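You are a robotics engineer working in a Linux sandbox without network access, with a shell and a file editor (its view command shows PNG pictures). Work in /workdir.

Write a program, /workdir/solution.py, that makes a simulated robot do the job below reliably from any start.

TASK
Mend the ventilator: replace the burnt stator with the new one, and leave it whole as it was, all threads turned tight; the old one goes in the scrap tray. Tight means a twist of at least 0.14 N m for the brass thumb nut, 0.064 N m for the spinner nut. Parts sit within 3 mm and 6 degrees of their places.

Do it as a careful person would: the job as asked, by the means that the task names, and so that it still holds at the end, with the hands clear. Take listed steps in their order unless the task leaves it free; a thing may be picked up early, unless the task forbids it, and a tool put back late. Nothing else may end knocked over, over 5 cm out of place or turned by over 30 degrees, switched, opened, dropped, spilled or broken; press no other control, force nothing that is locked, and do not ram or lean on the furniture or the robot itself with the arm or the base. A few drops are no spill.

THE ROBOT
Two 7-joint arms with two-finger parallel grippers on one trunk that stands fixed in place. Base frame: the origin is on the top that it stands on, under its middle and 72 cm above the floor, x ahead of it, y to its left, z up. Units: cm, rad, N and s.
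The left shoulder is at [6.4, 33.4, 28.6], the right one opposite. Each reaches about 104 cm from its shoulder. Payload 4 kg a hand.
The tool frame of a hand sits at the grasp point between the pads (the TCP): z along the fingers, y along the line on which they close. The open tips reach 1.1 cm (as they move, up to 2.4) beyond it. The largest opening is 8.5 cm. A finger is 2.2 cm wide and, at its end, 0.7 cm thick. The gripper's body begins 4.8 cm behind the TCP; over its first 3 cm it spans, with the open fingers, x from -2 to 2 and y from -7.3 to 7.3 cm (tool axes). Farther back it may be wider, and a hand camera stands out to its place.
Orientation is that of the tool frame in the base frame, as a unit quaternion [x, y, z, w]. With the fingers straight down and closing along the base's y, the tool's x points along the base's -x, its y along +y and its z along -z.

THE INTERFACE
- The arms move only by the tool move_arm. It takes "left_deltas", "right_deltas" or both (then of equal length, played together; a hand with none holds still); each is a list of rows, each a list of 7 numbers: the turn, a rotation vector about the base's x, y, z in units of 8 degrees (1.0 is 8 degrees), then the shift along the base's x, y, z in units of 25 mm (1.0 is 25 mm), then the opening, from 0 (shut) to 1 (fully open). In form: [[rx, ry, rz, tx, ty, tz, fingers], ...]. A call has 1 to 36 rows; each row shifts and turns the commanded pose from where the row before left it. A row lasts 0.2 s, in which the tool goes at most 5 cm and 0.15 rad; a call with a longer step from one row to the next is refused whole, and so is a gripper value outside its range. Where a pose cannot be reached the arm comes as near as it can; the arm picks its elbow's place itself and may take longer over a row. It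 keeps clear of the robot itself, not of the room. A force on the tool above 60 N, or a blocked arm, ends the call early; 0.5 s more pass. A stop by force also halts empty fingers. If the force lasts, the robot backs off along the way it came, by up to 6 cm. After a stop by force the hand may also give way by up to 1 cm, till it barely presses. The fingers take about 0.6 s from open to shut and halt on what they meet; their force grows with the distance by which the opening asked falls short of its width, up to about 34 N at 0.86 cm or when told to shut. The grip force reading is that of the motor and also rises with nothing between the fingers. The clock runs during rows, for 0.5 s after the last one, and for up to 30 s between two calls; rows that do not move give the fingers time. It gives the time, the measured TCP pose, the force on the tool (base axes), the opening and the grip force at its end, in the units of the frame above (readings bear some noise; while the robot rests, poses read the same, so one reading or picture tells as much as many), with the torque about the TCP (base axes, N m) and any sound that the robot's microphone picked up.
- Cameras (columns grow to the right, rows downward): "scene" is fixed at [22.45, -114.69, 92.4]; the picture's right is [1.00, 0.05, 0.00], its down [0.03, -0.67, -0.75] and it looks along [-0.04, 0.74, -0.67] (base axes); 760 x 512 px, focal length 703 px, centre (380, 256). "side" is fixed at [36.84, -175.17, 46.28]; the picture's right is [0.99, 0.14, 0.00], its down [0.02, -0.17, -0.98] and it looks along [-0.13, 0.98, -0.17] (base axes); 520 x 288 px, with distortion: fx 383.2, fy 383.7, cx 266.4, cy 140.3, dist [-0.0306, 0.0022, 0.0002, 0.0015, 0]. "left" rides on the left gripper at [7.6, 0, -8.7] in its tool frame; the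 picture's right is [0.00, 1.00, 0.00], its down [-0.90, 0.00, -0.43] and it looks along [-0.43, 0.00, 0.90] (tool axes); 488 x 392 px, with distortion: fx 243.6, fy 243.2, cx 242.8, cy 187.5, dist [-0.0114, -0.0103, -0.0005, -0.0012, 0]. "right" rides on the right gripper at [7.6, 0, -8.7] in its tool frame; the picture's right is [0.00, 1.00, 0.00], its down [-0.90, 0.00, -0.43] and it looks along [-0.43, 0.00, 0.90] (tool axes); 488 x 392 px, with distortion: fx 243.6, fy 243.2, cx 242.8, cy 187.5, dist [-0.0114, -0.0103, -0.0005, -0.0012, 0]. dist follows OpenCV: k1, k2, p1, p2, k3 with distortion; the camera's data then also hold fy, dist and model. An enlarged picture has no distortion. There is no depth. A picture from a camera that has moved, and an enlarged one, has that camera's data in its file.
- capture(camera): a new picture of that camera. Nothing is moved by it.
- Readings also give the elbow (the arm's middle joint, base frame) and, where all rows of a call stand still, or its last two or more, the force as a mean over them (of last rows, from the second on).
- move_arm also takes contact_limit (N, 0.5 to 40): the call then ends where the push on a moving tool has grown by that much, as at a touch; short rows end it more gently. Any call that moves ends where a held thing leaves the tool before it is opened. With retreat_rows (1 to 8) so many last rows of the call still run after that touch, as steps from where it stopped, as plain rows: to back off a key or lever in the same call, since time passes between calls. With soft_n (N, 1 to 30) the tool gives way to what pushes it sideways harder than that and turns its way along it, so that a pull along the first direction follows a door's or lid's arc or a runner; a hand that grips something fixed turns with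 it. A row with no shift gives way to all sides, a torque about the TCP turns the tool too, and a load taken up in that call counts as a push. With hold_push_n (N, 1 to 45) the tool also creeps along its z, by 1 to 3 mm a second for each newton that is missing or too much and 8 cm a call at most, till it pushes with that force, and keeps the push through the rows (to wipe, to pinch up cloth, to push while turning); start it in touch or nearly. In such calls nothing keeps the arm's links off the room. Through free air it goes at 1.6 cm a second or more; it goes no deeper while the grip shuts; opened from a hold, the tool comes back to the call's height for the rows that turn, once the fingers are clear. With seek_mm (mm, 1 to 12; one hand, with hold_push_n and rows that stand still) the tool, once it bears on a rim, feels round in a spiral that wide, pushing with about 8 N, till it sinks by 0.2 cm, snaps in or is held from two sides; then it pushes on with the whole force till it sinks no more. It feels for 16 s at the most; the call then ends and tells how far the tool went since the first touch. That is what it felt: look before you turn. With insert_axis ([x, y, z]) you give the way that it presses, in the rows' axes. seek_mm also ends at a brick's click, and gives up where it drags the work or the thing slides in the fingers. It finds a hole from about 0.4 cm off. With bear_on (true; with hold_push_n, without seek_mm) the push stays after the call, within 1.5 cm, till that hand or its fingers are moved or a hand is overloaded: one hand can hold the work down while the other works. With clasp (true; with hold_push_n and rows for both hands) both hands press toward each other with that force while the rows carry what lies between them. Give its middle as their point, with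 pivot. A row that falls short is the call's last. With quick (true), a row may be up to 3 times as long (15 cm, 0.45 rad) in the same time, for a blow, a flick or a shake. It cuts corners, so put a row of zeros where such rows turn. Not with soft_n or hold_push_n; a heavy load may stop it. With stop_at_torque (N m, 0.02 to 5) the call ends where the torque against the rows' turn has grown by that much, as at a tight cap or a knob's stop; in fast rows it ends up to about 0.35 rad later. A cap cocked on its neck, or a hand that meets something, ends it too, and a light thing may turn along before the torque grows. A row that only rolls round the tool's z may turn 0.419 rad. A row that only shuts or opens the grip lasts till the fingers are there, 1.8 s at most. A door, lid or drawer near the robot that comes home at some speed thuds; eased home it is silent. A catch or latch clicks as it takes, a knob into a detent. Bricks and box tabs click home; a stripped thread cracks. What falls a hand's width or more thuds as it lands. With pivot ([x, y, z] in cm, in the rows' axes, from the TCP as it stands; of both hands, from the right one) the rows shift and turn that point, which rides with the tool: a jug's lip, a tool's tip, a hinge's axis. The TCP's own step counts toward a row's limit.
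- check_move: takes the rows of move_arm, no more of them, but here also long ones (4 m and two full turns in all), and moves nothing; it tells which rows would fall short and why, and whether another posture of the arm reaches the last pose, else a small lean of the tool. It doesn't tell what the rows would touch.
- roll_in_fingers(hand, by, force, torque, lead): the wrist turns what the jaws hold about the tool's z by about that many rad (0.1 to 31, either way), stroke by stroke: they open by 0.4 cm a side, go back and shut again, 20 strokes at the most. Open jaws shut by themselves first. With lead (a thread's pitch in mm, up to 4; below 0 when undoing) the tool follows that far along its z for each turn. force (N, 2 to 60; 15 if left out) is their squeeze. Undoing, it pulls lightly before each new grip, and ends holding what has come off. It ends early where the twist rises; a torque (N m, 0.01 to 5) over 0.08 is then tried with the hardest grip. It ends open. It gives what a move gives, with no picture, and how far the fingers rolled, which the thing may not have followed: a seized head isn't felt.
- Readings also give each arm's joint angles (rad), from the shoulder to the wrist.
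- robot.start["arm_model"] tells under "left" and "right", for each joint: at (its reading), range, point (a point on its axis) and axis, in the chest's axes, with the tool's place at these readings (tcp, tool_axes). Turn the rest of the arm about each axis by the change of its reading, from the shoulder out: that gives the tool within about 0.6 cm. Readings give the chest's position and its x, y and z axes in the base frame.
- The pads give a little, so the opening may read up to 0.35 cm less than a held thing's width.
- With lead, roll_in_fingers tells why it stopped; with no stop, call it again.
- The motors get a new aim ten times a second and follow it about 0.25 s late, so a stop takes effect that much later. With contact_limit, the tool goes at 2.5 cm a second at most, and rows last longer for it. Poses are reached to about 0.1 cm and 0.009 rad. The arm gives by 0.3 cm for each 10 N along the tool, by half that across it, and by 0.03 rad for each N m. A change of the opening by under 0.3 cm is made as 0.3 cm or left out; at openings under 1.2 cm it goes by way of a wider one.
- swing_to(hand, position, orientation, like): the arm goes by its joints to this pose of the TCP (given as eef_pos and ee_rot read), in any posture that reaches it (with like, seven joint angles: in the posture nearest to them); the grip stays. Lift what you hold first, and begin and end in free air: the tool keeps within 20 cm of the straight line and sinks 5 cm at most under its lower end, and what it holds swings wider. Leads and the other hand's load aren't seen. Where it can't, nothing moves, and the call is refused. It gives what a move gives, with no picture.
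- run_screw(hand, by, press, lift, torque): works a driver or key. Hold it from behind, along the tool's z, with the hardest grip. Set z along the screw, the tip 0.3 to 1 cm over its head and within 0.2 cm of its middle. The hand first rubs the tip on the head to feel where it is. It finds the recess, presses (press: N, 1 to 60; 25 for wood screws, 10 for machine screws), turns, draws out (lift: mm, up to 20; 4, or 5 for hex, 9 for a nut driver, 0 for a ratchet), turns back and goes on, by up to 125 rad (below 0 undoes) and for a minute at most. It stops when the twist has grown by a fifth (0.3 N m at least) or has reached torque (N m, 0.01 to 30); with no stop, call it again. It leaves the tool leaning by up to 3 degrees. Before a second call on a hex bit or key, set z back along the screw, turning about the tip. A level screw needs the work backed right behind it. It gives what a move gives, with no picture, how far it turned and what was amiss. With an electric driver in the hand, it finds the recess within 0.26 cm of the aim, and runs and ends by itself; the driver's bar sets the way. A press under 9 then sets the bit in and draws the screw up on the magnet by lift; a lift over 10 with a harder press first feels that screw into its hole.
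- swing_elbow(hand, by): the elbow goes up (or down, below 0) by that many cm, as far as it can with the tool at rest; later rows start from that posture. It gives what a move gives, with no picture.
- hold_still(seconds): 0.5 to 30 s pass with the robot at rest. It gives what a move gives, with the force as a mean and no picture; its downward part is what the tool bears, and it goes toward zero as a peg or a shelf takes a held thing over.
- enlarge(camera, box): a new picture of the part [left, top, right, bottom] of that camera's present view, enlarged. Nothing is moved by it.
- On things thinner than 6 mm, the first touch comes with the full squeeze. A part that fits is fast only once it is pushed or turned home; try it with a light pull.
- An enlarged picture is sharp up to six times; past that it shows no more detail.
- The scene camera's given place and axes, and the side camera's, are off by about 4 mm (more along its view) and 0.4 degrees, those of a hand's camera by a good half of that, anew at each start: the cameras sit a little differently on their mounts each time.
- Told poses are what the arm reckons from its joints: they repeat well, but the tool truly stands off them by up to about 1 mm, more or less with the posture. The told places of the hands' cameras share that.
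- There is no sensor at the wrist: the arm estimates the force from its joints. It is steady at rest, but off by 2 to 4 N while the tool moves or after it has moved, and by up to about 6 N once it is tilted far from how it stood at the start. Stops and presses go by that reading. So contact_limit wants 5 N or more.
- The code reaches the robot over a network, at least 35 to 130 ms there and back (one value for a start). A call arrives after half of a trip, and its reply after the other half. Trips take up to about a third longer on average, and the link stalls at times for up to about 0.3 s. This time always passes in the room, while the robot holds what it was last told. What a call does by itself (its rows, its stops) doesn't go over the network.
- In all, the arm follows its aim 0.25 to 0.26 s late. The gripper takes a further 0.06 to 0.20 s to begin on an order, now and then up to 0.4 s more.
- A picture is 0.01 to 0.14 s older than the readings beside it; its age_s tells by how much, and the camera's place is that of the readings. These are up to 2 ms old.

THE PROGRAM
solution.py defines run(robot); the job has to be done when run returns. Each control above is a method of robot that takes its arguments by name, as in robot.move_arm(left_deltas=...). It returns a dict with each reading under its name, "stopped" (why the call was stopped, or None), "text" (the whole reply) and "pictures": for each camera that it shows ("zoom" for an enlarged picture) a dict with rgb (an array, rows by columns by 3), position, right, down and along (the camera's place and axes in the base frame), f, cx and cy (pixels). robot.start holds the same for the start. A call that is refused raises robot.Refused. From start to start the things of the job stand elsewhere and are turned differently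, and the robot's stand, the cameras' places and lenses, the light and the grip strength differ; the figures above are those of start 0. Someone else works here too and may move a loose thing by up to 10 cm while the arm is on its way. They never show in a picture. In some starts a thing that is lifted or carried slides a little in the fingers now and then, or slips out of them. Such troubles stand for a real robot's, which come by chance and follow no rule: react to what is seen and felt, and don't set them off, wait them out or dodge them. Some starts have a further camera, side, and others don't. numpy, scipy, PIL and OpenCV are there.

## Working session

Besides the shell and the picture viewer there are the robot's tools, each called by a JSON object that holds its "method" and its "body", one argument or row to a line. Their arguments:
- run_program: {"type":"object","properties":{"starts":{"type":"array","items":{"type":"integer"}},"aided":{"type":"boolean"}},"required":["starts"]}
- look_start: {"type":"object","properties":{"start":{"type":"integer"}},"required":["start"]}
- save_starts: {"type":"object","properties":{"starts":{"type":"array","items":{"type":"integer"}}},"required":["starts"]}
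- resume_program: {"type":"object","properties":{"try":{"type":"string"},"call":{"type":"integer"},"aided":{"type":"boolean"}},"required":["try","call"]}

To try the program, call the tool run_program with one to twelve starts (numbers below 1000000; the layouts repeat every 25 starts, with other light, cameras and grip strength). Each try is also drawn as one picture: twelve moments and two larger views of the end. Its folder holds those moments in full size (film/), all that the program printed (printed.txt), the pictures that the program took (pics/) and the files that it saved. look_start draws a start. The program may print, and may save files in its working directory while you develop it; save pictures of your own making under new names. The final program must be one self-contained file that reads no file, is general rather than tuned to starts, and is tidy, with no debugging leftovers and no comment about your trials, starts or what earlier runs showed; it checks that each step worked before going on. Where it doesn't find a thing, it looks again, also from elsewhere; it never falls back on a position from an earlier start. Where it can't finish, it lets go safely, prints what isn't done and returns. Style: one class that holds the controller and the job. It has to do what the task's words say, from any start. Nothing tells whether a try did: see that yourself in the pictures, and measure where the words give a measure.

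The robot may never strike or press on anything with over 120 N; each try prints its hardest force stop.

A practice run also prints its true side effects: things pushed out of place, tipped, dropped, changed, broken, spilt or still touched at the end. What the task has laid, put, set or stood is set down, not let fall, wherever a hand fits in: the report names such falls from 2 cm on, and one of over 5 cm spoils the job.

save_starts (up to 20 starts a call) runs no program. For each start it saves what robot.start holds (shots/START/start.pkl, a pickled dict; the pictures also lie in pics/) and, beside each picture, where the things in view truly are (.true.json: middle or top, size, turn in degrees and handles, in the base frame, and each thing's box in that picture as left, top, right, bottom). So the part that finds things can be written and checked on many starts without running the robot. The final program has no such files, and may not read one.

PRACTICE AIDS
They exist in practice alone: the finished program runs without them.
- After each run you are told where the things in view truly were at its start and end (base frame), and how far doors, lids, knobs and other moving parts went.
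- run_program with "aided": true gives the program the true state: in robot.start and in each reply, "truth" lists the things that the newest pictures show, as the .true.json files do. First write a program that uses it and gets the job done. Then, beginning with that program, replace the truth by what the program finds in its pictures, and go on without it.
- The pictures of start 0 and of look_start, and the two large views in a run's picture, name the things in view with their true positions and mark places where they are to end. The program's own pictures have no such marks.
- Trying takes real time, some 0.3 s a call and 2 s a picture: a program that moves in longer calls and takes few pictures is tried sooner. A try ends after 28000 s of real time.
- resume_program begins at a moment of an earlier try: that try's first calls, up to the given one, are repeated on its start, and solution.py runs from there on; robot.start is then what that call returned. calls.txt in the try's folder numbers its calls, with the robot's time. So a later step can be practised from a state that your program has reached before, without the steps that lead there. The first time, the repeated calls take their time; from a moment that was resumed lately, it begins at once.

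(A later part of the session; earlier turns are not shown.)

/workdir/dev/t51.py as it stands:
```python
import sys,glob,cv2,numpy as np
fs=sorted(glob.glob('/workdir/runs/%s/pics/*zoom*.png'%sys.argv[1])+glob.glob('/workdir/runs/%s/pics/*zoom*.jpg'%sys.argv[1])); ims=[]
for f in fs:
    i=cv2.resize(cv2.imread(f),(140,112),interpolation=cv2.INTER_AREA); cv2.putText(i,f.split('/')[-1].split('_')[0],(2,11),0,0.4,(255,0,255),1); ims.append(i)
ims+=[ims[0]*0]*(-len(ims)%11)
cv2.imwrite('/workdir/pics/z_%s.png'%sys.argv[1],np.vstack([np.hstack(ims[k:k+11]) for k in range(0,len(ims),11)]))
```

```bash
cd /workdir && sed -n 1,162p src/60_handle.py; echo ...; sed -n 238,280p src/60_handle.py; cat src/65_fallen.py
```

```text
    # ------------------------------------------------------------------ choosing grips and places

    def motor(self):
        """The names of all that is on the base now."""
        return {"base", "rotor"} | self.built

    def opening(self, width):
        return min(self.FULL_GAP, width + 1.4)

    def grip_pose(self, name, place, yaw, lean):
        """The tool pose that grips an upright part at a place; arrays of places and yaws give arrays."""
        part, turn, slant = self.part(name), self.tool(yaw, lean), np.radians(abs(lean))
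        beyond = (part.hold - part.floor - 1.1 * np.sin(slant)) / np.cos(slant)
        return place + self.UP * part.hold + turn[..., 2] * (beyond - self.tip(part.width)), turn

    def backed(self, pose):
        """The pose from which the camera shows what lies between the fingers at the given one."""
        return pose[0] + 7.0 * self.UP - 4.0 * pose[1][..., 2], pose[1]

    def headroom(self, name):
        """The height at which a part is clear of the shaft or stud that it goes on."""
        return self.STUD_TOP + 1.8 if self.kind(name) == "nut" else self.CLEAR

    def grip_ease(self, name, hand, lean, places, yaws, at_motor=False):
        """The ease of each grip, with its approach."""
        pose = self.grip_pose(name, np.broadcast_to(places, (len(yaws), 3)), yaws, lean)
        gap, skip = self.opening(self.part(name).width), {name} | (self.motor() if at_motor else set())
        ease = self.ease(hand, *pose, gap, skip)
        lift = self.headroom(name) - self.part(name).seat if at_motor else 4.5
        for others in (self.backed(pose)[0], pose[0] + lift * self.UP):
            usable = np.isfinite(ease)
            ease[usable] = np.minimum(ease[usable], self.ease(hand, others[usable], pose[1][usable], gap, skip))
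        if at_motor:
            twist = yaws - self.yaw(self.seats[name])
            if self.kind(name) == "nut":
                ease[np.abs(self.wrap(twist, 180)) > 16] = -np.inf
            elif name == "shell":
                ease -= np.abs(self.wrap(twist - 45, 180)) / 15
        return ease

    def grips(self, name, hand, lean):
        """The tool yaws with which this hand could take the part where it is, and their ease."""
        yaws = self.yaw(self.things[name]) + np.arange(0, 360, {"stator": 90.0, "shell": 15.0}.get(self.kind(name), 30.0))
        ease = self.grip_ease(name, hand, lean, self.things[name][0], yaws, name in self.built)
        return yaws[np.isfinite(ease)], ease[np.isfinite(ease)]

    def ways(self, name, at_motor=True):
        """Hands and leans for handling a part, the preferred ones first."""
        hands = (self.helper, self.worker) if self.kind(name) == "stator" else (self.worker, self.helper)
        leans = self.part(name).leans + (() if at_motor else (0, -22, 20, -35, 35))
        return [(hand, lean) for lean in dict.fromkeys(leans) for hand in hands]

    def graspable(self, name):
        """Whether a hand can take an upright part from where it stands on the bench."""
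        return any(len(self.grips(name, *way)[0]) for way in self.ways(name, False))

    def spots(self, name):
        """Free places on the bench for a part, the best first."""
        edge = ndimage.distance_transform_edt(ndimage.binary_closing(self.bare, iterations=3)) * self.CELL
        usable = (edge > 1.5) & (self.within_edges(self.cells) > 2.2 + self.part(name).width / 2)
        places = self.cells[::3, ::3][usable[::3, ::3]]
        # Reserved places stay free, and so does the room that a leaning hand needs round a part.
        kept = [(other, self.things[other][0]) for other in {"new stator", *self.lost} & set(self.things) - self.built]
        spare = self.distances(places, {name})
        for other, place in kept + list(self.reserved.items()):
            if other != name:
                radius = max(self.part(other).radius, 7.0 * (other in ("new stator", *self.lost)))
                spare = np.minimum(spare, np.linalg.norm((places - place)[:, :2], axis=1) - radius)
        spare -= self.part(name).radius
        cost = (0.1 * np.linalg.norm(places - self.things["base"][0], axis=1)
                + 0.7 * np.maximum(4.0 - spare, 0) + 0.35 * np.maximum(11.0 - self.within_edges(places), 0))
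        order = np.argsort(cost)
        return places[order][spare[order] > 0.8]

    def landing(self, name, hand, lean, from_yaw, onward=None):
        """The best free place and tool yaw for setting a part down, or None; onward rates them further."""
        spots = self.spots(name)
        for least, chunk in product((-2.5, -5.0), np.array_split(spots, 1 + len(spots) // 12)):
            places, yaws = np.repeat(chunk, 12, axis=0), np.tile(from_yaw + np.arange(-180, 180, 30.0), len(chunk))
            ease = self.grip_ease(name, hand, lean, places, yaws) - np.abs(yaws - from_yaw) / 150
            usable = np.flatnonzero(ease > least)
            if onward and len(usable):
                usable = usable[onward(places[usable], yaws[usable])]
            if len(usable):
                best = usable[np.argmax(ease[usable])]
                return places[best], yaws[best]
        return None

    def plan_parking(self, name, onward=None):
        """A grip, as hand, lean and yaw, and a place with a yaw for moving a part to the bench; None if there is none."""
        plans = []
        for hand, lean in self.ways(name, name in self.built):
            yaws, ease = self.grips(name, hand, lean)
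            if len(yaws) and (landing := self.landing(name, hand, lean, yaws[np.argmax(ease)], onward)):
                plans.append(((hand, lean, yaws[np.argmax(ease)]), landing))
                if self.within_edges(landing[0]) > 6.0:
                    break
        return max(plans, key=lambda plan: self.within_edges(plan[1][0]), default=None)

    def plan_carry(self, name, goal, ways, at_motor):
        """A grip, and the goal with a tool yaw, for carrying a part to a pose; None if there is none."""
        turns = self.yaw(goal) - self.yaw(self.things[name]) + np.arange(0, 360, self.part(name).period)
        for hand, lean in ways:
            yaws, ease = self.grips(name, hand, lean)
            if len(yaws):
                ends = yaws[:, None] + turns
                distinct, index = np.unique(np.round(ends % 360, 3), return_inverse=True)
                ease = (ease[:, None] - np.abs(self.wrap(turns)) / 150
                        + self.grip_ease(name, hand, lean, goal[0], distinct, at_motor)[index.reshape(ends.shape)])
                best = np.unravel_index(np.argmax(ease), ease.shape)
                if np.isfinite(ease[best]):
                    return (hand, lean, yaws[best[0]]), (goal[0], ends[best])
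        return None

    def onward(self, name):
        """A test of places and yaws on the bench: can a grip that suits the motor take the part from there?"""
        turns = np.arange(0, 360, 90.0)
        ways = [way for way in self.ways(name)
                if np.isfinite(self.grip_ease(name, *way, self.seats[name][0], self.yaw(self.seats[name]) + turns, True)).any()]
        return lambda places, yaws: np.any([self.grip_ease(name, *way, places, yaws + turn) > -2.5
                                            for way in ways for turn in turns], axis=0)

    # ------------------------------------------------------------------ handling parts

    def close_in(self, hand, pose, leeway=0.0):
        """Lower the open fingers to a pose, or to a touch within a leeway of it. Returns False after backing out."""
        arm = self.arm[hand]
        start, near = arm.aim, (0.4 * pose[0] + 0.6 * self.backed(pose)[0], pose[1])
        if not self.reaches(hand, [near, pose]):
            arm.barred.append(pose)
        elif self.glide(hand, near) and self.glide(hand, pose, stride=0.5, contact_limit=9):
            self.settle(hand, pose)
            return True
        elif np.linalg.norm(arm.aim[0] - pose[0]) < leeway:
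            self.shift(hand, 0.1 * self.UP)
            return True
        self.glide(hand, start, stride=2.0)
        return False

    def pinch(self, hand, width, leeway=0.25):
        """Close the fingers on something of this width and ease their squeeze. Returns False after backing out."""
        gap = self.grip(hand, max(width - 1.2, 0.0))
        if abs(gap - width + 0.05) < leeway:
            self.grip(hand, gap - self.SQUEEZE)
            return True
        self.grip(hand, self.opening(width))
        self.glide(hand, self.backed(self.arm[hand].aim), stride=2.0)
        return False

    def reach_for(self, name, hand, lean, yaw):
        """Look at a part and put the open fingers round it. Returns False when it has to be planned anew."""
        self.rest(self.other(hand))
        expected = self.things[name]
        self.travel(hand, self.backed(self.grip_pose(name, expected[0], yaw, lean)), self.opening(self.part(name).width))
        if not self.inspect(hand, name):
            if name in self.built or not self.sight(self.snap(hand), name):
                self.lose(name)
            return False
        turned = self.wrap(self.yaw(self.things[name]) - self.yaw(expected))
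        if np.linalg.norm(self.things[name][0] - expected[0]) > 0.9 or abs(turned) > 8:
            return False
        return self.close_in(hand, self.grip_pose(name, self.things[name][0], yaw + turned, lean))
...
    def insert(self, hand, yaw):
        """Lower the held part onto its seat, feeling round for the holes; if it does not go home, it stays in the hand."""
        arm = self.arm[hand]
        name, seat = arm.held.name, self.entry(arm.held.name)
        over = np.r_[seat[:2], self.headroom(name)]
        self.travel(hand, self.carrying(hand, over, yaw))
        if not self.inspect_held(hand):
            return
        height = {"stator": self.STUD_TOP - 0.6, "nut": self.STUD_TOP + 0.4}.get(self.kind(name), self.SHAFT_TOP + 0.4)
        self.glide(hand, self.carrying(hand, over, yaw), stride=1.0)
        for count, (offset, turn) in enumerate(self.probes(name)):
            if count % 4 == 1 and not self.inspect_held(hand):
                break
            pose = self.carrying(hand, np.r_[seat[:2], height] + offset, yaw + turn)
            self.glide(hand, pose, stride=1.0, contact_limit=12)
            self.settle(hand, pose)
            self.shift(hand, self.UP * (seat[2] - 0.35 - height), stride=0.3, contact_limit=6)
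            if self.held_height(hand) < seat[2] + 0.22:
                self.built.add(name)
                self.let_go(hand, seat[2])
                return
            height = self.held_height(hand) + 0.35
            self.shift(hand, 0.35 * self.UP)
        else:
            if name == "impeller":
                self.seats[name] = self.seats[name][0], self.seats[name][1] @ self.spin(120.0)
        self.shift(hand, self.UP * (over[2] - height), stride=0.5)

    def entry(self, name):
        """Where a part comes to rest when it is lowered onto its seat; a nut rests on its thread's start."""
        thread = self.THREADS.get(self.kind(name))
        return self.seats[name][0] + self.UP * (thread.turns * thread.pitch if thread else 0.0)

    def probes(self, name):
        """Small shifts and turns to try, one after the other, while a part does not go down."""
        turns = {"shell": (1.5, -1.5), "stator": (1.5, -1.5), "impeller": (20, -20, 45, -45)}.get(self.kind(name), ())
        ring = [(0.13 * self.heading(angle), 0.0) for angle in (0, 180, 60, 240, 120, 300)]
        return [(np.zeros(3), turn) for turn in (0.0, 0.0, *turns)] + ring

    # ------------------------------------------------------------------ fallen parts

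    def examine(self, name, point):
        """Look closely at a point from several sides and book a lost part that lies there. Returns whether it does."""
        part, looks = self.part(name), self.looks(name)
        hand, poses = self.vantage(point, 15.0 + part.radius, 4)
        views = [self.zoom(hand, point, max(looks.field, 0.8 * part.radius) + 0.5) for _ in self.tour(hand, poses)]
        shares = [self.share(view, name, (point - looks.level * self.UP, np.eye(3))) for view in views]
        least = max(shares, default=0.0) * (0.3 if part.radius > 2.0 else 0.5)
        views = [view for view, share in zip(views, shares) if share > max(0.1, least)]
        if len(views) < 2:
            return False
        pose, agreement = self.fit_freely(views, self.kind(name), point)
        others = [self.middle(other, self.things[other]) for other in set(self.seats) & set(self.things) - set(self.lost)]
        sure = max(looks.sure, 0.35) + 0.03 * (len(views) == 2)
        if (agreement < sure or np.mean([self.share(view, name, pose) for view in views]) < 0.25
                or np.linalg.norm(others - self.middle(name, pose), axis=1).min() < 1.6):
            return False
        if self.tilt(pose) < 25.0:
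            square = part.period in (90, 180)
            turn = self.spin(self.yaw(pose)) if square else self.seats[name][1]
            place = self.middle(name, pose) - self.UP * part.height / 2
            upright, as_upright = self.fit(views, self.kind(name), (place, turn), (0.5, 0.5, 0.9, 6 * square))
            if as_upright > 0.92 * agreement:
                pose = upright
                if name == "impeller":
                    pose = pose[0], self.spin(self.blade_yaw(views, pose[0], self.yaw(self.things[name])))
        self.things[name] = pose
        if self.tilt(pose) < 0.1 and self.stands_well(name):
            self.lost.remove(name)
        return True

    def stands_well(self, name):
        """Whether an upright part is home on its seat or stands free on the bench; if so, its height is put right."""
        place, seat = self.things[name][0], self.seats[name][0]
        seated = np.linalg.norm((place - seat)[:2]) < 0.6
        height = np.clip(place[2], seat[2], self.entry(name)[2]) if seated else self.support(place)
        if abs(place[2] - height) > 0.55:
            return False
        place[2] = height
        if seated:
            self.built.add(name)
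            self.fast |= {name} & {"spinner", *self.STUDS}
        return seated or name == "burnt stator" and self.in_tray(name) or height == 0.0 and self.graspable(name)

    def rescues(self, name):
        """Grips for a part that lies anyhow, the best first, each with the lean that then rights it most and the tilt left."""
        pose, yaws, found = self.things[name], np.arange(0, 360, 6.0), []
        middle = self.middle(name, pose)
        floor = max(self.support(middle), middle[2] - self.depth(name, self.tilt(pose))) + 0.12
        for (level, width, sides, slant), lean in product(self.HOLDS[self.kind(name)], range(-60, 46, 15)):
            turns, slope = self.tool(yaws, lean), abs(np.sin(np.radians(lean)))
            lines = np.array([self.heading(side) for side in sides] or [self.UP]) @ pose[1].T
            askew = np.degrees(np.arccos(np.minimum(np.abs(turns[:, :, 1] @ lines.T).max(1), 1.0)))
            axis = pose[1][:, 2] @ turns
            righting = np.degrees(np.arctan2(-axis[:, 0], -axis[:, 2])) if sides else np.zeros(len(yaws))
            # A part that cannot be righted in one go is laid on its side.
            final = np.clip(righting - 90.0 * np.sign(righting) * (np.abs(righting) > 95.0), -50.0, 45.0)
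            left = np.abs(righting - final) if sides else np.full(len(yaws), 90.0)
            beyond = 0.45 - 1.1 * np.abs(np.sin(np.radians(righting))) * (slant < 90)
            tips = pose[0] + level * pose[1][:, 2] + beyond[:, None] * turns[:, :, 2]
            # A pad that would touch the floor is slid up along its edge, and then raised.
            lack = np.maximum(floor + 1.1 * slope - tips[:, 2], 0)[:, None]
            slide = np.minimum(lack / slope, 0.8) if lean else 0.0
            places = (tips + slide * np.sign(turns[:, 2:, 0]) * turns[:, :, 0] + (lack - slide * slope) * self.UP
                      - self.tip(width) * turns[:, :, 2])
            cost = (left / 12 + askew / 3 + abs(lean) / 40 + np.abs(final) / 60
                    + 3.0 * ((left > 95.0) | (not sides)) + 5.0 * (beyond < 0.05))
            index = np.flatnonzero((askew < 16.0) & (np.abs(righting) <= slant))
            for hand in self.HANDS:
                grips, gap = (places[index], turns[index]), self.opening(width)
                ease = np.minimum(self.ease(hand, *grips, gap, {name}, margin=-0.6), self.ease(hand, *self.backed(grips), gap))
                found += [SimpleNamespace(rating=rating - cost[i], hand=hand, pose=(places[i], turns[i]), yaw=yaws[i],
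                                          width=width, lean=final[i], left=left[i])
                          for i, rating in zip(index, ease) if np.isfinite(rating)]
        return sorted(found, key=lambda grip: -grip.rating)

    def plan_rescue(self, name):
        """The best grip for a part that lies anyhow, with the part's pose in the righted hand and a landing; or None."""
        tried = set()
        for grip in self.rescues(name):
            if (grip.hand, round(grip.lean / 20)) in tried:
                continue
            tried.add((grip.hand, round(grip.lean / 20)))
            righted = self.compose((np.zeros(3), self.tool(0.0, grip.lean)), self.compose(self.invert(grip.pose), self.things[name]))

            def onward(places, yaws, toward=self.bearing(righted[1][:, 2])):
                return np.any([self.grip_ease(name, hand, lean, places, yaws + toward + 180.0 * (lean < 0)) > -2.5
                               for hand in self.HANDS for lean in (45, -45)], axis=0)

            if landing := self.landing(name, grip.hand, grip.lean, grip.yaw, onward if grip.left > 25.0 else None):
                return grip, righted, landing
        return None

    def stand_up(self, name, grip, righted, landing):
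        """Take a part from where it lies, turn it upright as far as the hand can, and set it on a free place."""
        hand, arm, lean = grip.hand, self.arm[grip.hand], np.radians(grip.lean)
        self.rest(self.other(hand))
        self.travel(hand, self.backed(grip.pose), self.opening(grip.width))
        if not (self.close_in(hand, grip.pose, 0.6) and self.pinch(hand, grip.width, 0.4)):
            arm.barred.append(grip.pose)
            return
        pose, foot = self.things.pop(name), self.middle(name, righted)
        foot[2] = min(foot[2] - self.depth(name, grip.left), -self.tip(grip.width) * np.cos(lean) - 1.1 * abs(np.sin(lean)))
        arm.held = SimpleNamespace(name=name, width=grip.width, lean=grip.lean, twist=0.0,
                                   pose=self.compose((np.zeros(3), self.tool(0.0, grip.lean).T), (foot, np.eye(3))))
        middle, rise = self.middle(name, pose), 5.0
        if np.linalg.norm((middle - self.things["base"][0])[:2]) < 3.0 + self.part(name).radius:
            rise = max(rise, min(self.CLEAR - middle[2] + self.depth(name, self.tilt(pose)), 13.0))
        if self.shift(hand, rise * self.UP, stride=0.4, contact_limit=25):
            self.put_aside(hand, landing)
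        else:
            arm.barred.append(grip.pose)
            self.glide(hand, grip.pose, stride=0.4, contact_limit=9)
            self.let_go(hand, 0.0)

    def plan_nudge(self, name):
        """A hand, a pose and a shift with which its finger tips push a part out into the open; None if there are none."""
        middle, radius = self.middle(name, self.things[name]), self.part(name).radius
        yaws, leans = np.array(list(product(range(0, 360, 20), range(-60, 46, 15)))).T
        turns, plans = np.array([self.tool(*angles) for angles in zip(yaws, leans)]), []
        lifts = np.outer(self.support(middle) + 0.25 + 1.1 * np.abs(np.sin(np.radians(leans))), self.UP)
        places = middle * [1, 1, 0] + lifts - self.tip(self.NUDGE_GAP) * turns[:, :, 2]
        for angle, aside, hand in product(range(0, 360, 15), (0.0, -0.8, 0.8), self.HANDS):
            ahead = self.heading(angle)
            path = middle + np.outer(np.arange(7.0), ahead)
            room, inside = self.distances(path, {name}), self.within_edges(path)
            if room.min() < min(room[0], radius) - 0.4 or inside.min() < min(inside[0], 6.0) - 0.4:
                continue
            starts = places - (radius + 1.6) * ahead + aside * self.heading(angle + 90)
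            ease = self.ease(hand, starts, turns, self.NUDGE_GAP, margin=-0.6) - abs(aside) + np.minimum(3.0 * turns[:, :, 2] @ ahead, 0)
            shifts = [self.backed((0.0, turns))[0]] + [length * ahead for length in range(1, 7)]
            for length, shift in enumerate(shifts):
                usable = np.isfinite(ease)
                ease[usable] += self.ease(hand, (starts + shift)[usable], turns[usable], self.NUDGE_GAP, {name}, margin=-0.6) / 7
                best = np.argmax(ease)
                if length in (4, 6) and np.isfinite(ease[best]):
                    grips = np.isfinite(self.ease(hand, places + shift - ahead / 2, turns, self.opening(2 * radius), {name})).sum()
                    plans.append((ease[best] + 2.0 * np.sqrt(grips), hand, (starts[best], turns[best]), shift))
        return max(plans, key=lambda plan: plan[0])[1:] if plans else None

    def nudge(self, hand, start, shift):
        """Push a part along with the finger tips."""
        self.rest(self.other(hand))
        self.travel(hand, self.backed(start), self.NUDGE_GAP)
        self.arm[hand].barred.append(start)
        if self.close_in(hand, start, 0.4):
            self.shift(hand, shift, stride=0.3, contact_limit=12)
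            self.glide(hand, start, self.backed(start), stride=1.0)

    def regain(self, name):
        """Find a lost part and, unless it stands well, stand it on the bench; a part that is in the way is moved first."""
        self.free_blades()
        covered = name == "spinner" and "impeller" in self.built
        if not covered:
            self.search(name)
        elif not self.look_round(name, self.things[name][0] * [1, 1, 0]):
            return self.park("impeller")
        if name not in self.lost:
            return None
        if plan := self.plan_rescue(name):
            return self.stand_up(name, *plan)
        loose = self.loose() - {name} | ({"impeller"} if covered else set())
        room = {other: np.linalg.norm((self.things[other][0] - self.things[name][0])[:2]) - self.part(other).radius for other in loose}
        if min(room.values(), default=np.inf) < 7.0:
            return self.park(min(room, key=room.get))
        if plan := self.plan_nudge(name):
            return self.nudge(*plan)
        raise RuntimeError("no hand can get at the %s" % name)
```

```bash
cd /workdir && cat src/*.py > solution.py && diff solution.py runs/041_start100/solution.py; cd dev && python3 lint.py; cat allfake.sh; cd .. && python3 -c "import solution" && cat src/*.py | cmp - solution.py && echo clean
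```

```text
58c58
<     BLADE_GAP, KEY_PLAY = 42.0, 21.0
---
>     BLADE_GAP, KEY_PLAY = 42.0, 19.0
1337c1337
<                 self.seats[name] = self.seats[name][0], thing[1] @ self.spin(0.55 * self.KEY_PLAY)
---
>                 self.seats[name] = self.seats[name][0], thing[1] @ self.spin(0.6 * self.KEY_PLAY)
1740c1740
<             end = np.clip(roll + by, stroke.rolls[0], min(stroke.rolls[0] + 3 * self.KEY_PLAY, stroke.rolls[-1]))
---
>             end = np.clip(roll + by, stroke.rolls[0], min(stroke.rolls[0] + 56.0, stroke.rolls[-1]))
undefined set()
unused set()
longest 137 lines 1937
cd /workdir; A=${1:-0}; (OMP_NUM_THREADS=1 python3 dev/fake.py $(seq $A $((A+12))) > /tmp/a.txt 2>&1 & OMP_NUM_THREADS=1 python3 dev/fake.py $(seq $((A+13)) $((A+24))) > /tmp/b.txt 2>&1; wait); cat /tmp/a.txt /tmp/b.txt | sed 's/  calib views [a-z]* [0-9]*;//g; s/swings.*expo/expo/; s/ 8\([a-zA-Z]\)/ \1/g; s/, 2.2\]/]/' | cut -c1-330
clean
```

{"method": "run_program", "body": {
  "starts": [112,113,114,115,116,117,118,119,120,121,122,123]
}}

```text
start 112: the program ran to its end; ended at 1478 s after 890 calls; force stops 0; side effects: none; picture: runs/042_start112/film.png
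truly, at the start (base frame, cm): rear motor shell middle [19.2, -25.0, 5.0], turned 90.0 degrees; new stator middle [21.3, -54.1, 2.2], turned -16.0 degrees; front motor shell middle [19.2, -25.0, 7.0], turned 90.0 degrees; fan impeller middle [19.6, -24.5, 12.1], turned 90.0 degrees; dust collar middle [19.2, -25.0, 9.5], turned 90.0 degrees; brass thumb nut middle [22.1, -27.9, 8.3], turned 90.0 degrees; brass thumb nut middle [16.3, -22.1, 8.3], turned 90.0 degrees; spinner nut middle [19.2, -25.0, 15.0], turned 90.0 degrees; burnt stator middle [19.2, -25.0, 4.3], turned 90.0 degrees; scrap tray top [20.7, 4.0, 0.4], turned -90.0 degrees
truly, at the end (base frame, cm): rear motor shell middle [19.2, -25.0, 5.0], turned 90.0 degrees; new stator middle [19.2, -25.0, 4.3], turned 0.0 degrees; cage rotor middle [19.2, -25.0, 7.6], turned 92.0 degrees; front motor shell middle [19.2, -25.0, 7.0], turned 90.0 degrees; fan impeller middle [19.6, -24.5, 12.1], turned 93.0 degrees; dust collar middle [19.2, -25.0, 9.5], turned 21.0 degrees; brass thumb nut middle [22.2, -28.0, 8.3], turned -114.0 degrees; brass thumb nut middle [16.3, -22.1, 8.3], turned -127.0 degrees; spinner nut middle [19.2, -25.0, 15.0], turned -10.0 degrees; burnt stator middle [20.5, 4.0, 2.6], turned 90.0 degrees; scrap tray top [20.7, 4.0, 0.4], turned -90.0 degrees

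start 113: the program ran to its end; ended at 1907 s after 1145 calls; force stops 0; side effects: none; picture: runs/042_start113/film.png
truly, at the start (base frame, cm): rear motor shell middle [19.2, -15.0, 5.0], turned 90.0 degrees; new stator middle [16.9, -41.5, 2.2], turned 130.0 degrees; cage rotor middle [19.2, -15.0, 7.6], turned 90.0 degrees; front motor shell middle [19.2, -15.0, 7.0], turned 90.0 degrees; fan impeller middle [19.6, -14.5, 12.1], turned 90.0 degrees; dust collar middle [19.2, -15.0, 9.5], turned 90.0 degrees; brass thumb nut middle [22.1, -18.0, 8.3], turned 90.0 degrees; brass thumb nut middle [16.2, -12.1, 8.3], turned 90.0 degrees; spinner nut middle [19.2, -15.0, 15.0], turned 90.0 degrees; burnt stator middle [19.2, -15.0, 4.3], turned 90.0 degrees; scrap tray top [20.7, 14.0, 0.4], turned -90.0 degrees
truly, at the end (base frame, cm): rear motor shell middle [19.2, -15.0, 5.0], turned 90.0 degrees; new stator middle [19.2, -15.0, 4.3], turned -180.0 degrees; cage rotor middle [19.2, -15.0, 7.6], turned 87.0 degrees; front motor shell middle [19.2, -14.9, 7.0], turned 90.0 degrees; fan impeller middle [19.6, -14.4, 12.1], turned 86.0 degrees; dust collar middle [19.2, -14.9, 9.5], turned 91.0 degrees; brass thumb nut middle [22.2, -17.9, 8.3], turned -14.0 degrees; brass thumb nut middle [16.3, -12.0, 8.3], turned -119.0 degrees; spinner nut middle [19.2, -14.9, 15.0], turned -139.0 degrees; burnt stator middle [20.8, 14.0, 2.6], turned 90.0 degrees; scrap tray top [20.7, 14.0, 0.4], turned -90.0 degrees

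start 114: the program ran to its end; ended at 2717 s after 1736 calls; force stops 0; side effects: none; picture: runs/042_start114/film.png
truly, at the start (base frame, cm): rear motor shell middle [19.2, -25.0, 5.0], turned 90.0 degrees; new stator middle [12.4, -45.9, 2.2], turned 147.0 degrees; front motor shell middle [19.2, -25.0, 7.0], turned 90.0 degrees; fan impeller middle [19.6, -24.5, 12.1], turned 90.0 degrees; dust collar middle [19.2, -25.0, 9.5], turned 90.0 degrees; brass thumb nut middle [22.1, -27.9, 8.3], turned 90.0 degrees; brass thumb nut middle [16.3, -22.1, 8.3], turned 90.0 degrees; spinner nut middle [19.2, -25.0, 15.0], turned 90.0 degrees; burnt stator middle [19.2, -25.0, 4.3], turned 90.0 degrees; scrap tray top [20.7, 4.0, 0.4], turned -90.0 degrees
truly, at the end (base frame, cm): rear motor shell middle [19.2, -25.0, 5.0], turned 90.0 degrees; new stator middle [14.4, -38.4, 3.7], turned -136.0 degrees; cage rotor middle [19.2, -24.9, 7.6], turned 127.0 degrees; front motor shell middle [1.4, -19.1, 1.8], turned 90.0 degrees; fan impeller middle [24.4, 24.3, 1.7], turned 17.0 degrees; dust collar middle [22.5, -10.0, 0.7], turned 90.0 degrees; brass thumb nut middle [16.5, -13.0, 0.9], turned -76.0 degrees; brass thumb nut middle [9.0, -14.5, 0.9], turned -153.0 degrees; spinner nut middle [12.0, -10.0, 1.2], turned -151.0 degrees; burnt stator middle [20.8, 3.9, 2.6], turned 90.0 degrees; scrap tray top [20.7, 4.0, 0.4], turned -90.0 degrees
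Stopped: the step regain (new stator) fails again and again. Still to do: fit the new stator, fit the shell, fit the second nut, tighten the second nut, fit the first nut, tighten the first nut, fit the collar, fit the impeller, fit the spinner, tighten the spinner.

start 115: the program ran to its end; ended at 1634 s after 1024 calls; force stops 0; side effects: none; picture: runs/042_start115/film.png
truly, at the start (base frame, cm): rear motor shell middle [19.2, -15.0, 5.0], turned 90.0 degrees; new stator middle [18.3, -35.2, 2.2], turned 114.0 degrees; cage rotor middle [19.2, -15.0, 7.6], turned 90.0 degrees; front motor shell middle [19.2, -15.0, 7.0], turned 90.0 degrees; fan impeller middle [19.6, -14.5, 12.1], turned 90.0 degrees; dust collar middle [19.2, -15.0, 9.5], turned 90.0 degrees; brass thumb nut middle [22.1, -18.0, 8.3], turned 90.0 degrees; spinner nut middle [19.2, -15.0, 15.0], turned 90.0 degrees; burnt stator middle [19.2, -15.0, 4.3], turned 90.0 degrees; scrap tray top [20.7, 14.0, 0.4], turned -90.0 degrees
truly, at the end (base frame, cm): rear motor shell middle [19.2, -15.0, 5.0], turned 90.0 degrees; new stator middle [19.2, -15.0, 4.3], turned -179.0 degrees; cage rotor middle [19.2, -15.0, 7.6], turned 87.0 degrees; front motor shell middle [19.3, -15.0, 7.0], turned 90.0 degrees; fan impeller middle [19.6, -14.5, 12.1], turned 87.0 degrees; dust collar middle [19.3, -15.0, 9.5], turned 31.0 degrees; brass thumb nut middle [22.2, -18.0, 8.3], turned -140.0 degrees; brass thumb nut middle [16.3, -12.1, 8.3], turned 152.0 degrees; spinner nut middle [19.2, -15.0, 15.0], turned -109.0 degrees; burnt stator middle [20.6, 13.9, 2.6], turned 90.0 degrees; scrap tray top [20.7, 14.0, 0.4], turned -90.0 degrees

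start 116: the program ran to its end; ended at 1540 s after 953 calls; force stops 0; side effects: none; picture: runs/042_start116/film.png
truly, at the start (base frame, cm): rear motor shell middle [14.2, -10.0, 5.0], turned 90.0 degrees; new stator middle [22.6, -39.3, 2.2], turned -179.0 degrees; front motor shell middle [14.2, -10.0, 7.0], turned 90.0 degrees; fan impeller middle [14.6, -9.5, 12.1], turned 90.0 degrees; dust collar middle [14.2, -10.0, 9.5], turned 90.0 degrees; brass thumb nut middle [17.1, -13.0, 8.3], turned 90.0 degrees; spinner nut middle [14.2, -10.0, 15.0], turned 90.0 degrees; burnt stator middle [14.2, -10.0, 4.3], turned 90.0 degrees; scrap tray top [15.7, 19.0, 0.4], turned -90.0 degrees
truly, at the end (base frame, cm): rear motor shell middle [14.2, -10.0, 5.0], turned 90.0 degrees; new stator middle [14.2, -10.1, 4.3], turned -180.0 degrees; cage rotor middle [14.2, -10.1, 7.6], turned 86.0 degrees; front motor shell middle [14.3, -10.1, 7.0], turned 90.0 degrees; fan impeller middle [14.7, -9.5, 12.1], turned 87.0 degrees; dust collar middle [14.3, -10.0, 9.5], turned 76.0 degrees; brass thumb nut middle [17.2, -12.9, 8.3], turned -95.0 degrees; brass thumb nut middle [11.3, -7.1, 8.3], turned -121.0 degrees; spinner nut middle [14.2, -10.1, 15.0], turned -47.0 degrees; burnt stator middle [15.7, 19.1, 2.6], turned 90.0 degrees; scrap tray top [15.7, 19.0, 0.4], turned -90.0 degrees

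start 117: the program ran to its end; ended at 4862 s after 3986 calls; force stops 0; side effects: fan nut0 on the floor; picture: runs/042_start117/film.png
truly, at the start (base frame, cm): rear motor shell middle [19.2, -25.0, 5.0], turned 90.0 degrees; new stator middle [23.2, -63.0, 2.2], turned -99.0 degrees; front motor shell middle [19.2, -25.0, 7.0], turned 90.0 degrees; fan impeller middle [19.6, -24.5, 12.1], turned 90.0 degrees; dust collar middle [19.2, -25.0, 9.5], turned 90.0 degrees; brass thumb nut middle [22.1, -27.9, 8.3], turned 90.0 degrees; brass thumb nut middle [16.3, -22.1, 8.3], turned 90.0 degrees; spinner nut middle [19.2, -25.0, 15.0], turned 90.0 degrees; burnt stator middle [19.2, -25.0, 4.3], turned 90.0 degrees; scrap tray top [20.7, 4.0, 0.4], turned -90.0 degrees; scrap tray middle [20.7, 4.0, 1.3], turned 90.0 degrees
truly, at the end (base frame, cm): 
Stopped: the first nut is nowhere to be seen. Still to do: put the burnt stator in the tray, fit the new stator, fit the shell, fit the second nut, tighten the second nut, fit the first nut, tighten the first nut, fit the collar, fit the impeller, fit the spinner, tighten the spinner.

start 118: the program ran to its end; ended at 1905 s after 1171 calls; force stops 0; side effects: none; picture: runs/042_start118/film.png
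truly, at the start (base frame, cm): rear motor shell middle [19.2, -25.0, 5.0], turned 90.0 degrees; new stator middle [25.1, -40.3, 2.2], turned 8.0 degrees; front motor shell middle [19.2, -25.0, 7.0], turned 90.0 degrees; fan impeller middle [19.6, -24.5, 12.1], turned 90.0 degrees; dust collar middle [19.2, -25.0, 9.5], turned 90.0 degrees; brass thumb nut middle [22.1, -27.9, 8.3], turned 90.0 degrees; brass thumb nut middle [16.3, -22.1, 8.3], turned 90.0 degrees; spinner nut middle [19.2, -25.0, 15.0], turned 90.0 degrees; burnt stator middle [19.2, -25.0, 4.3], turned 90.0 degrees; scrap tray top [20.7, 4.0, 0.4], turned -90.0 degrees
truly, at the end (base frame, cm): rear motor shell middle [19.3, -25.0, 5.0], turned 90.0 degrees; new stator middle [19.2, -25.0, 4.3], turned 90.0 degrees; cage rotor middle [19.2, -25.0, 7.6], turned 91.0 degrees; front motor shell middle [19.2, -25.0, 7.0], turned 90.0 degrees; fan impeller middle [19.6, -24.5, 12.1], turned 92.0 degrees; dust collar middle [19.2, -25.0, 9.5], turned 120.0 degrees; brass thumb nut middle [22.2, -27.9, 8.3], turned 36.0 degrees; brass thumb nut middle [16.3, -22.1, 8.3], turned -95.0 degrees; spinner nut middle [19.2, -25.0, 15.0], turned -67.0 degrees; burnt stator middle [20.6, 4.0, 2.6], turned 90.0 degrees; scrap tray top [20.7, 4.0, 0.4], turned -90.0 degrees

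start 119: the program ran to its end; ended at 1644 s after 972 calls; force stops 0; side effects: none; picture: runs/042_start119/film.png
truly, at the start (base frame, cm): rear motor shell middle [19.2, 25.0, 5.0], turned 90.0 degrees; new stator middle [0.5, 16.2, 2.2], turned -58.0 degrees; cage rotor middle [19.2, 25.0, 7.6], turned 90.0 degrees; front motor shell middle [19.2, 25.0, 7.0], turned 90.0 degrees; fan impeller middle [19.6, 25.5, 12.1], turned 90.0 degrees; dust collar middle [19.2, 25.0, 9.5], turned 90.0 degrees; brass thumb nut middle [22.2, 22.0, 8.3], turned 90.0 degrees; spinner nut middle [19.2, 25.0, 15.0], turned 90.0 degrees; burnt stator middle [19.2, 25.0, 4.3], turned 90.0 degrees; scrap tray top [20.7, 54.0, 0.4], turned -90.0 degrees; scrap tray middle [20.7, 54.0, 1.3], turned 90.0 degrees
truly, at the end (base frame, cm): rear motor shell middle [19.1, 25.0, 5.0], turned 90.0 degrees; new stator middle [19.1, 24.9, 4.3], turned 0.0 degrees; cage rotor middle [19.2, 25.0, 7.6], turned 92.0 degrees; front motor shell middle [19.2, 25.0, 7.0], turned 90.0 degrees; fan impeller middle [19.5, 25.4, 12.1], turned 88.0 degrees; dust collar middle [19.2, 25.0, 9.5], turned 92.0 degrees; brass thumb nut middle [22.1, 22.0, 8.3], turned -120.0 degrees; brass thumb nut middle [16.2, 27.9, 8.3], turned -91.0 degrees; spinner nut middle [19.2, 25.0, 15.0], turned -148.0 degrees; burnt stator middle [20.6, 53.9, 2.6], turned 91.0 degrees; scrap tray top [20.7, 54.0, 0.4], turned -90.0 degrees; scrap tray middle [20.7, 54.0, 1.3], turned 90.0 degrees

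start 120: the program ran to its end; ended at 2175 s after 1335 calls; force stops 0; side effects: none; picture: runs/042_start120/film.png
truly, at the start (base frame, cm): rear motor shell middle [19.2, -25.0, 5.0], turned 90.0 degrees; new stator middle [22.1, -51.2, 2.2], turned -100.0 degrees; front motor shell middle [19.2, -25.0, 7.0], turned 90.0 degrees; fan impeller middle [19.6, -24.5, 12.1], turned 90.0 degrees; dust collar middle [19.2, -25.0, 9.5], turned 90.0 degrees; brass thumb nut middle [22.1, -27.9, 8.3], turned 90.0 degrees; brass thumb nut middle [16.3, -22.1, 8.3], turned 90.0 degrees; spinner nut middle [19.2, -25.0, 15.0], turned 90.0 degrees; burnt stator middle [19.2, -25.0, 4.3], turned 90.0 degrees; scrap tray top [20.7, 4.0, 0.4], turned -90.0 degrees
truly, at the end (base frame, cm): rear motor shell middle [19.2, -25.1, 5.0], turned 90.0 degrees; new stator middle [19.2, -25.0, 4.3], turned -90.0 degrees; cage rotor middle [19.2, -25.0, 7.6], turned 88.0 degrees; front motor shell middle [19.2, -25.0, 7.0], turned 90.0 degrees; fan impeller middle [19.6, -24.5, 12.1], turned 89.0 degrees; dust collar middle [19.2, -25.0, 9.5], turned 79.0 degrees; brass thumb nut middle [22.2, -28.0, 8.3], turned -51.0 degrees; brass thumb nut middle [16.3, -22.1, 8.3], turned 57.0 degrees; spinner nut middle [19.2, -25.0, 15.0], turned -64.0 degrees; burnt stator middle [20.9, 4.4, 2.6], turned 91.0 degrees; scrap tray top [20.7, 4.4, 0.4], turned -89.0 degrees

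start 121: the program ran to its end; ended at 1530 s after 908 calls; force stops 0; side effects: none; picture: runs/042_start121/film.png
truly, at the start (base frame, cm): rear motor shell middle [19.2, -15.0, 5.0], turned 90.0 degrees; new stator middle [26.6, -29.2, 2.2], turned -163.0 degrees; cage rotor middle [19.2, -15.0, 7.6], turned 90.0 degrees; front motor shell middle [19.2, -15.0, 7.0], turned 90.0 degrees; fan impeller middle [19.6, -14.5, 12.1], turned 90.0 degrees; dust collar middle [19.2, -15.0, 9.5], turned 90.0 degrees; brass thumb nut middle [22.1, -17.9, 8.3], turned 90.0 degrees; brass thumb nut middle [16.3, -12.1, 8.3], turned 90.0 degrees; spinner nut middle [19.2, -15.0, 15.0], turned 90.0 degrees; burnt stator middle [19.2, -15.0, 4.3], turned 90.0 degrees; scrap tray top [20.7, 14.0, 0.4], turned -90.0 degrees
truly, at the end (base frame, cm): rear motor shell middle [19.2, -15.0, 5.0], turned 90.0 degrees; new stator middle [19.1, -14.9, 4.3], turned -90.0 degrees; cage rotor middle [19.2, -15.0, 7.6], turned 86.0 degrees; front motor shell middle [19.2, -15.0, 7.0], turned 90.0 degrees; fan impeller middle [19.6, -14.5, 12.1], turned 87.0 degrees; dust collar middle [19.2, -15.0, 9.5], turned 90.0 degrees; brass thumb nut middle [22.2, -17.9, 8.3], turned -147.0 degrees; brass thumb nut middle [16.2, -12.0, 8.3], turned 171.0 degrees; spinner nut middle [19.2, -15.0, 15.0], turned -54.0 degrees; burnt stator middle [20.7, 13.9, 2.6], turned 90.0 degrees; scrap tray top [20.7, 14.0, 0.4], turned -90.0 degrees

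start 122: the program ran to its end; ended at 1596 s after 984 calls; force stops 0; side effects: none; picture: runs/042_start122/film.png
truly, at the start (base frame, cm): rear motor shell middle [19.2, -25.0, 5.0], turned 90.0 degrees; new stator middle [19.5, -46.5, 2.2], turned -69.0 degrees; front motor shell middle [19.2, -25.0, 7.0], turned 90.0 degrees; fan impeller middle [19.6, -24.5, 12.1], turned 90.0 degrees; dust collar middle [19.2, -25.0, 9.5], turned 90.0 degrees; brass thumb nut middle [22.1, -27.9, 8.3], turned 90.0 degrees; spinner nut middle [19.2, -25.0, 15.0], turned 90.0 degrees; burnt stator middle [19.2, -25.0, 4.3], turned 90.0 degrees; scrap tray top [20.7, 4.0, 0.4], turned -90.0 degrees; scrap tray middle [20.7, 4.0, 1.3], turned 90.0 degrees
truly, at the end (base frame, cm): rear motor shell middle [19.2, -25.0, 5.0], turned 89.0 degrees; new stator middle [19.2, -25.0, 4.3], turned -91.0 degrees; cage rotor middle [19.2, -25.0, 7.6], turned 91.0 degrees; front motor shell middle [19.2, -25.0, 7.0], turned 89.0 degrees; fan impeller middle [19.5, -24.5, 12.1], turned 93.0 degrees; dust collar middle [19.2, -25.0, 9.5], turned 90.0 degrees; brass thumb nut middle [22.1, -28.0, 8.3], turned -178.0 degrees; spinner nut middle [19.2, -25.0, 15.0], turned -114.0 degrees; burnt stator middle [20.6, 4.0, 2.6], turned 90.0 degrees; scrap tray top [20.7, 4.0, 0.4], turned -90.0 degrees

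start 123: the program ran to its end; ended at 1978 s after 1257 calls; force stops 0; side effects: none; picture: runs/042_start123/film.png
truly, at the start (base frame, cm): rear motor shell middle [14.2, -10.0, 5.0], turned 90.0 degrees; new stator middle [21.7, -28.2, 2.2], turned -6.0 degrees; front motor shell middle [14.2, -10.0, 7.0], turned 90.0 degrees; fan impeller middle [14.6, -9.5, 12.1], turned 90.0 degrees; dust collar middle [14.2, -10.0, 9.5], turned 90.0 degrees; brass thumb nut middle [17.1, -12.9, 8.3], turned 90.0 degrees; brass thumb nut middle [11.3, -7.1, 8.3], turned 90.0 degrees; spinner nut middle [14.2, -10.0, 15.0], turned 90.0 degrees; burnt stator middle [14.2, -10.0, 4.3], turned 90.0 degrees; scrap tray top [15.7, 19.0, 0.4], turned -90.0 degrees
truly, at the end (base frame, cm): rear motor shell middle [14.2, -9.9, 5.0], turned 90.0 degrees; new stator middle [14.2, -9.9, 4.3], turned 1.0 degrees; cage rotor middle [14.2, -9.9, 7.6], turned 88.0 degrees; front motor shell middle [14.2, -9.9, 7.0], turned 90.0 degrees; fan impeller middle [14.6, -9.4, 12.1], turned 88.0 degrees; dust collar middle [14.2, -10.0, 9.5], turned 90.0 degrees; brass thumb nut middle [17.1, -12.9, 8.3], turned -88.0 degrees; brass thumb nut middle [11.2, -7.0, 8.3], turned 162.0 degrees; spinner nut middle [14.2, -9.9, 15.0], turned -125.0 degrees; burnt stator middle [15.7, 19.0, 2.6], turned 90.0 degrees; scrap tray top [15.7, 19.0, 0.4], turned -90.0 degrees
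```

```bash
cd /workdir; for s in 113 114 115 117 118 120 123; do python3 dev/t51.py 042_start$s; done; ls runs/042_start114/pics | wc -l;  ls runs/042_start117/pics | wc -l; python3 -c "
import cv2
for s in (114,117): print(cv2.imread('pics/z_042_start%d.png'%s).shape)"
```

```text
570
1364
(1120, 1540, 3)
(1904, 1540, 3)
```

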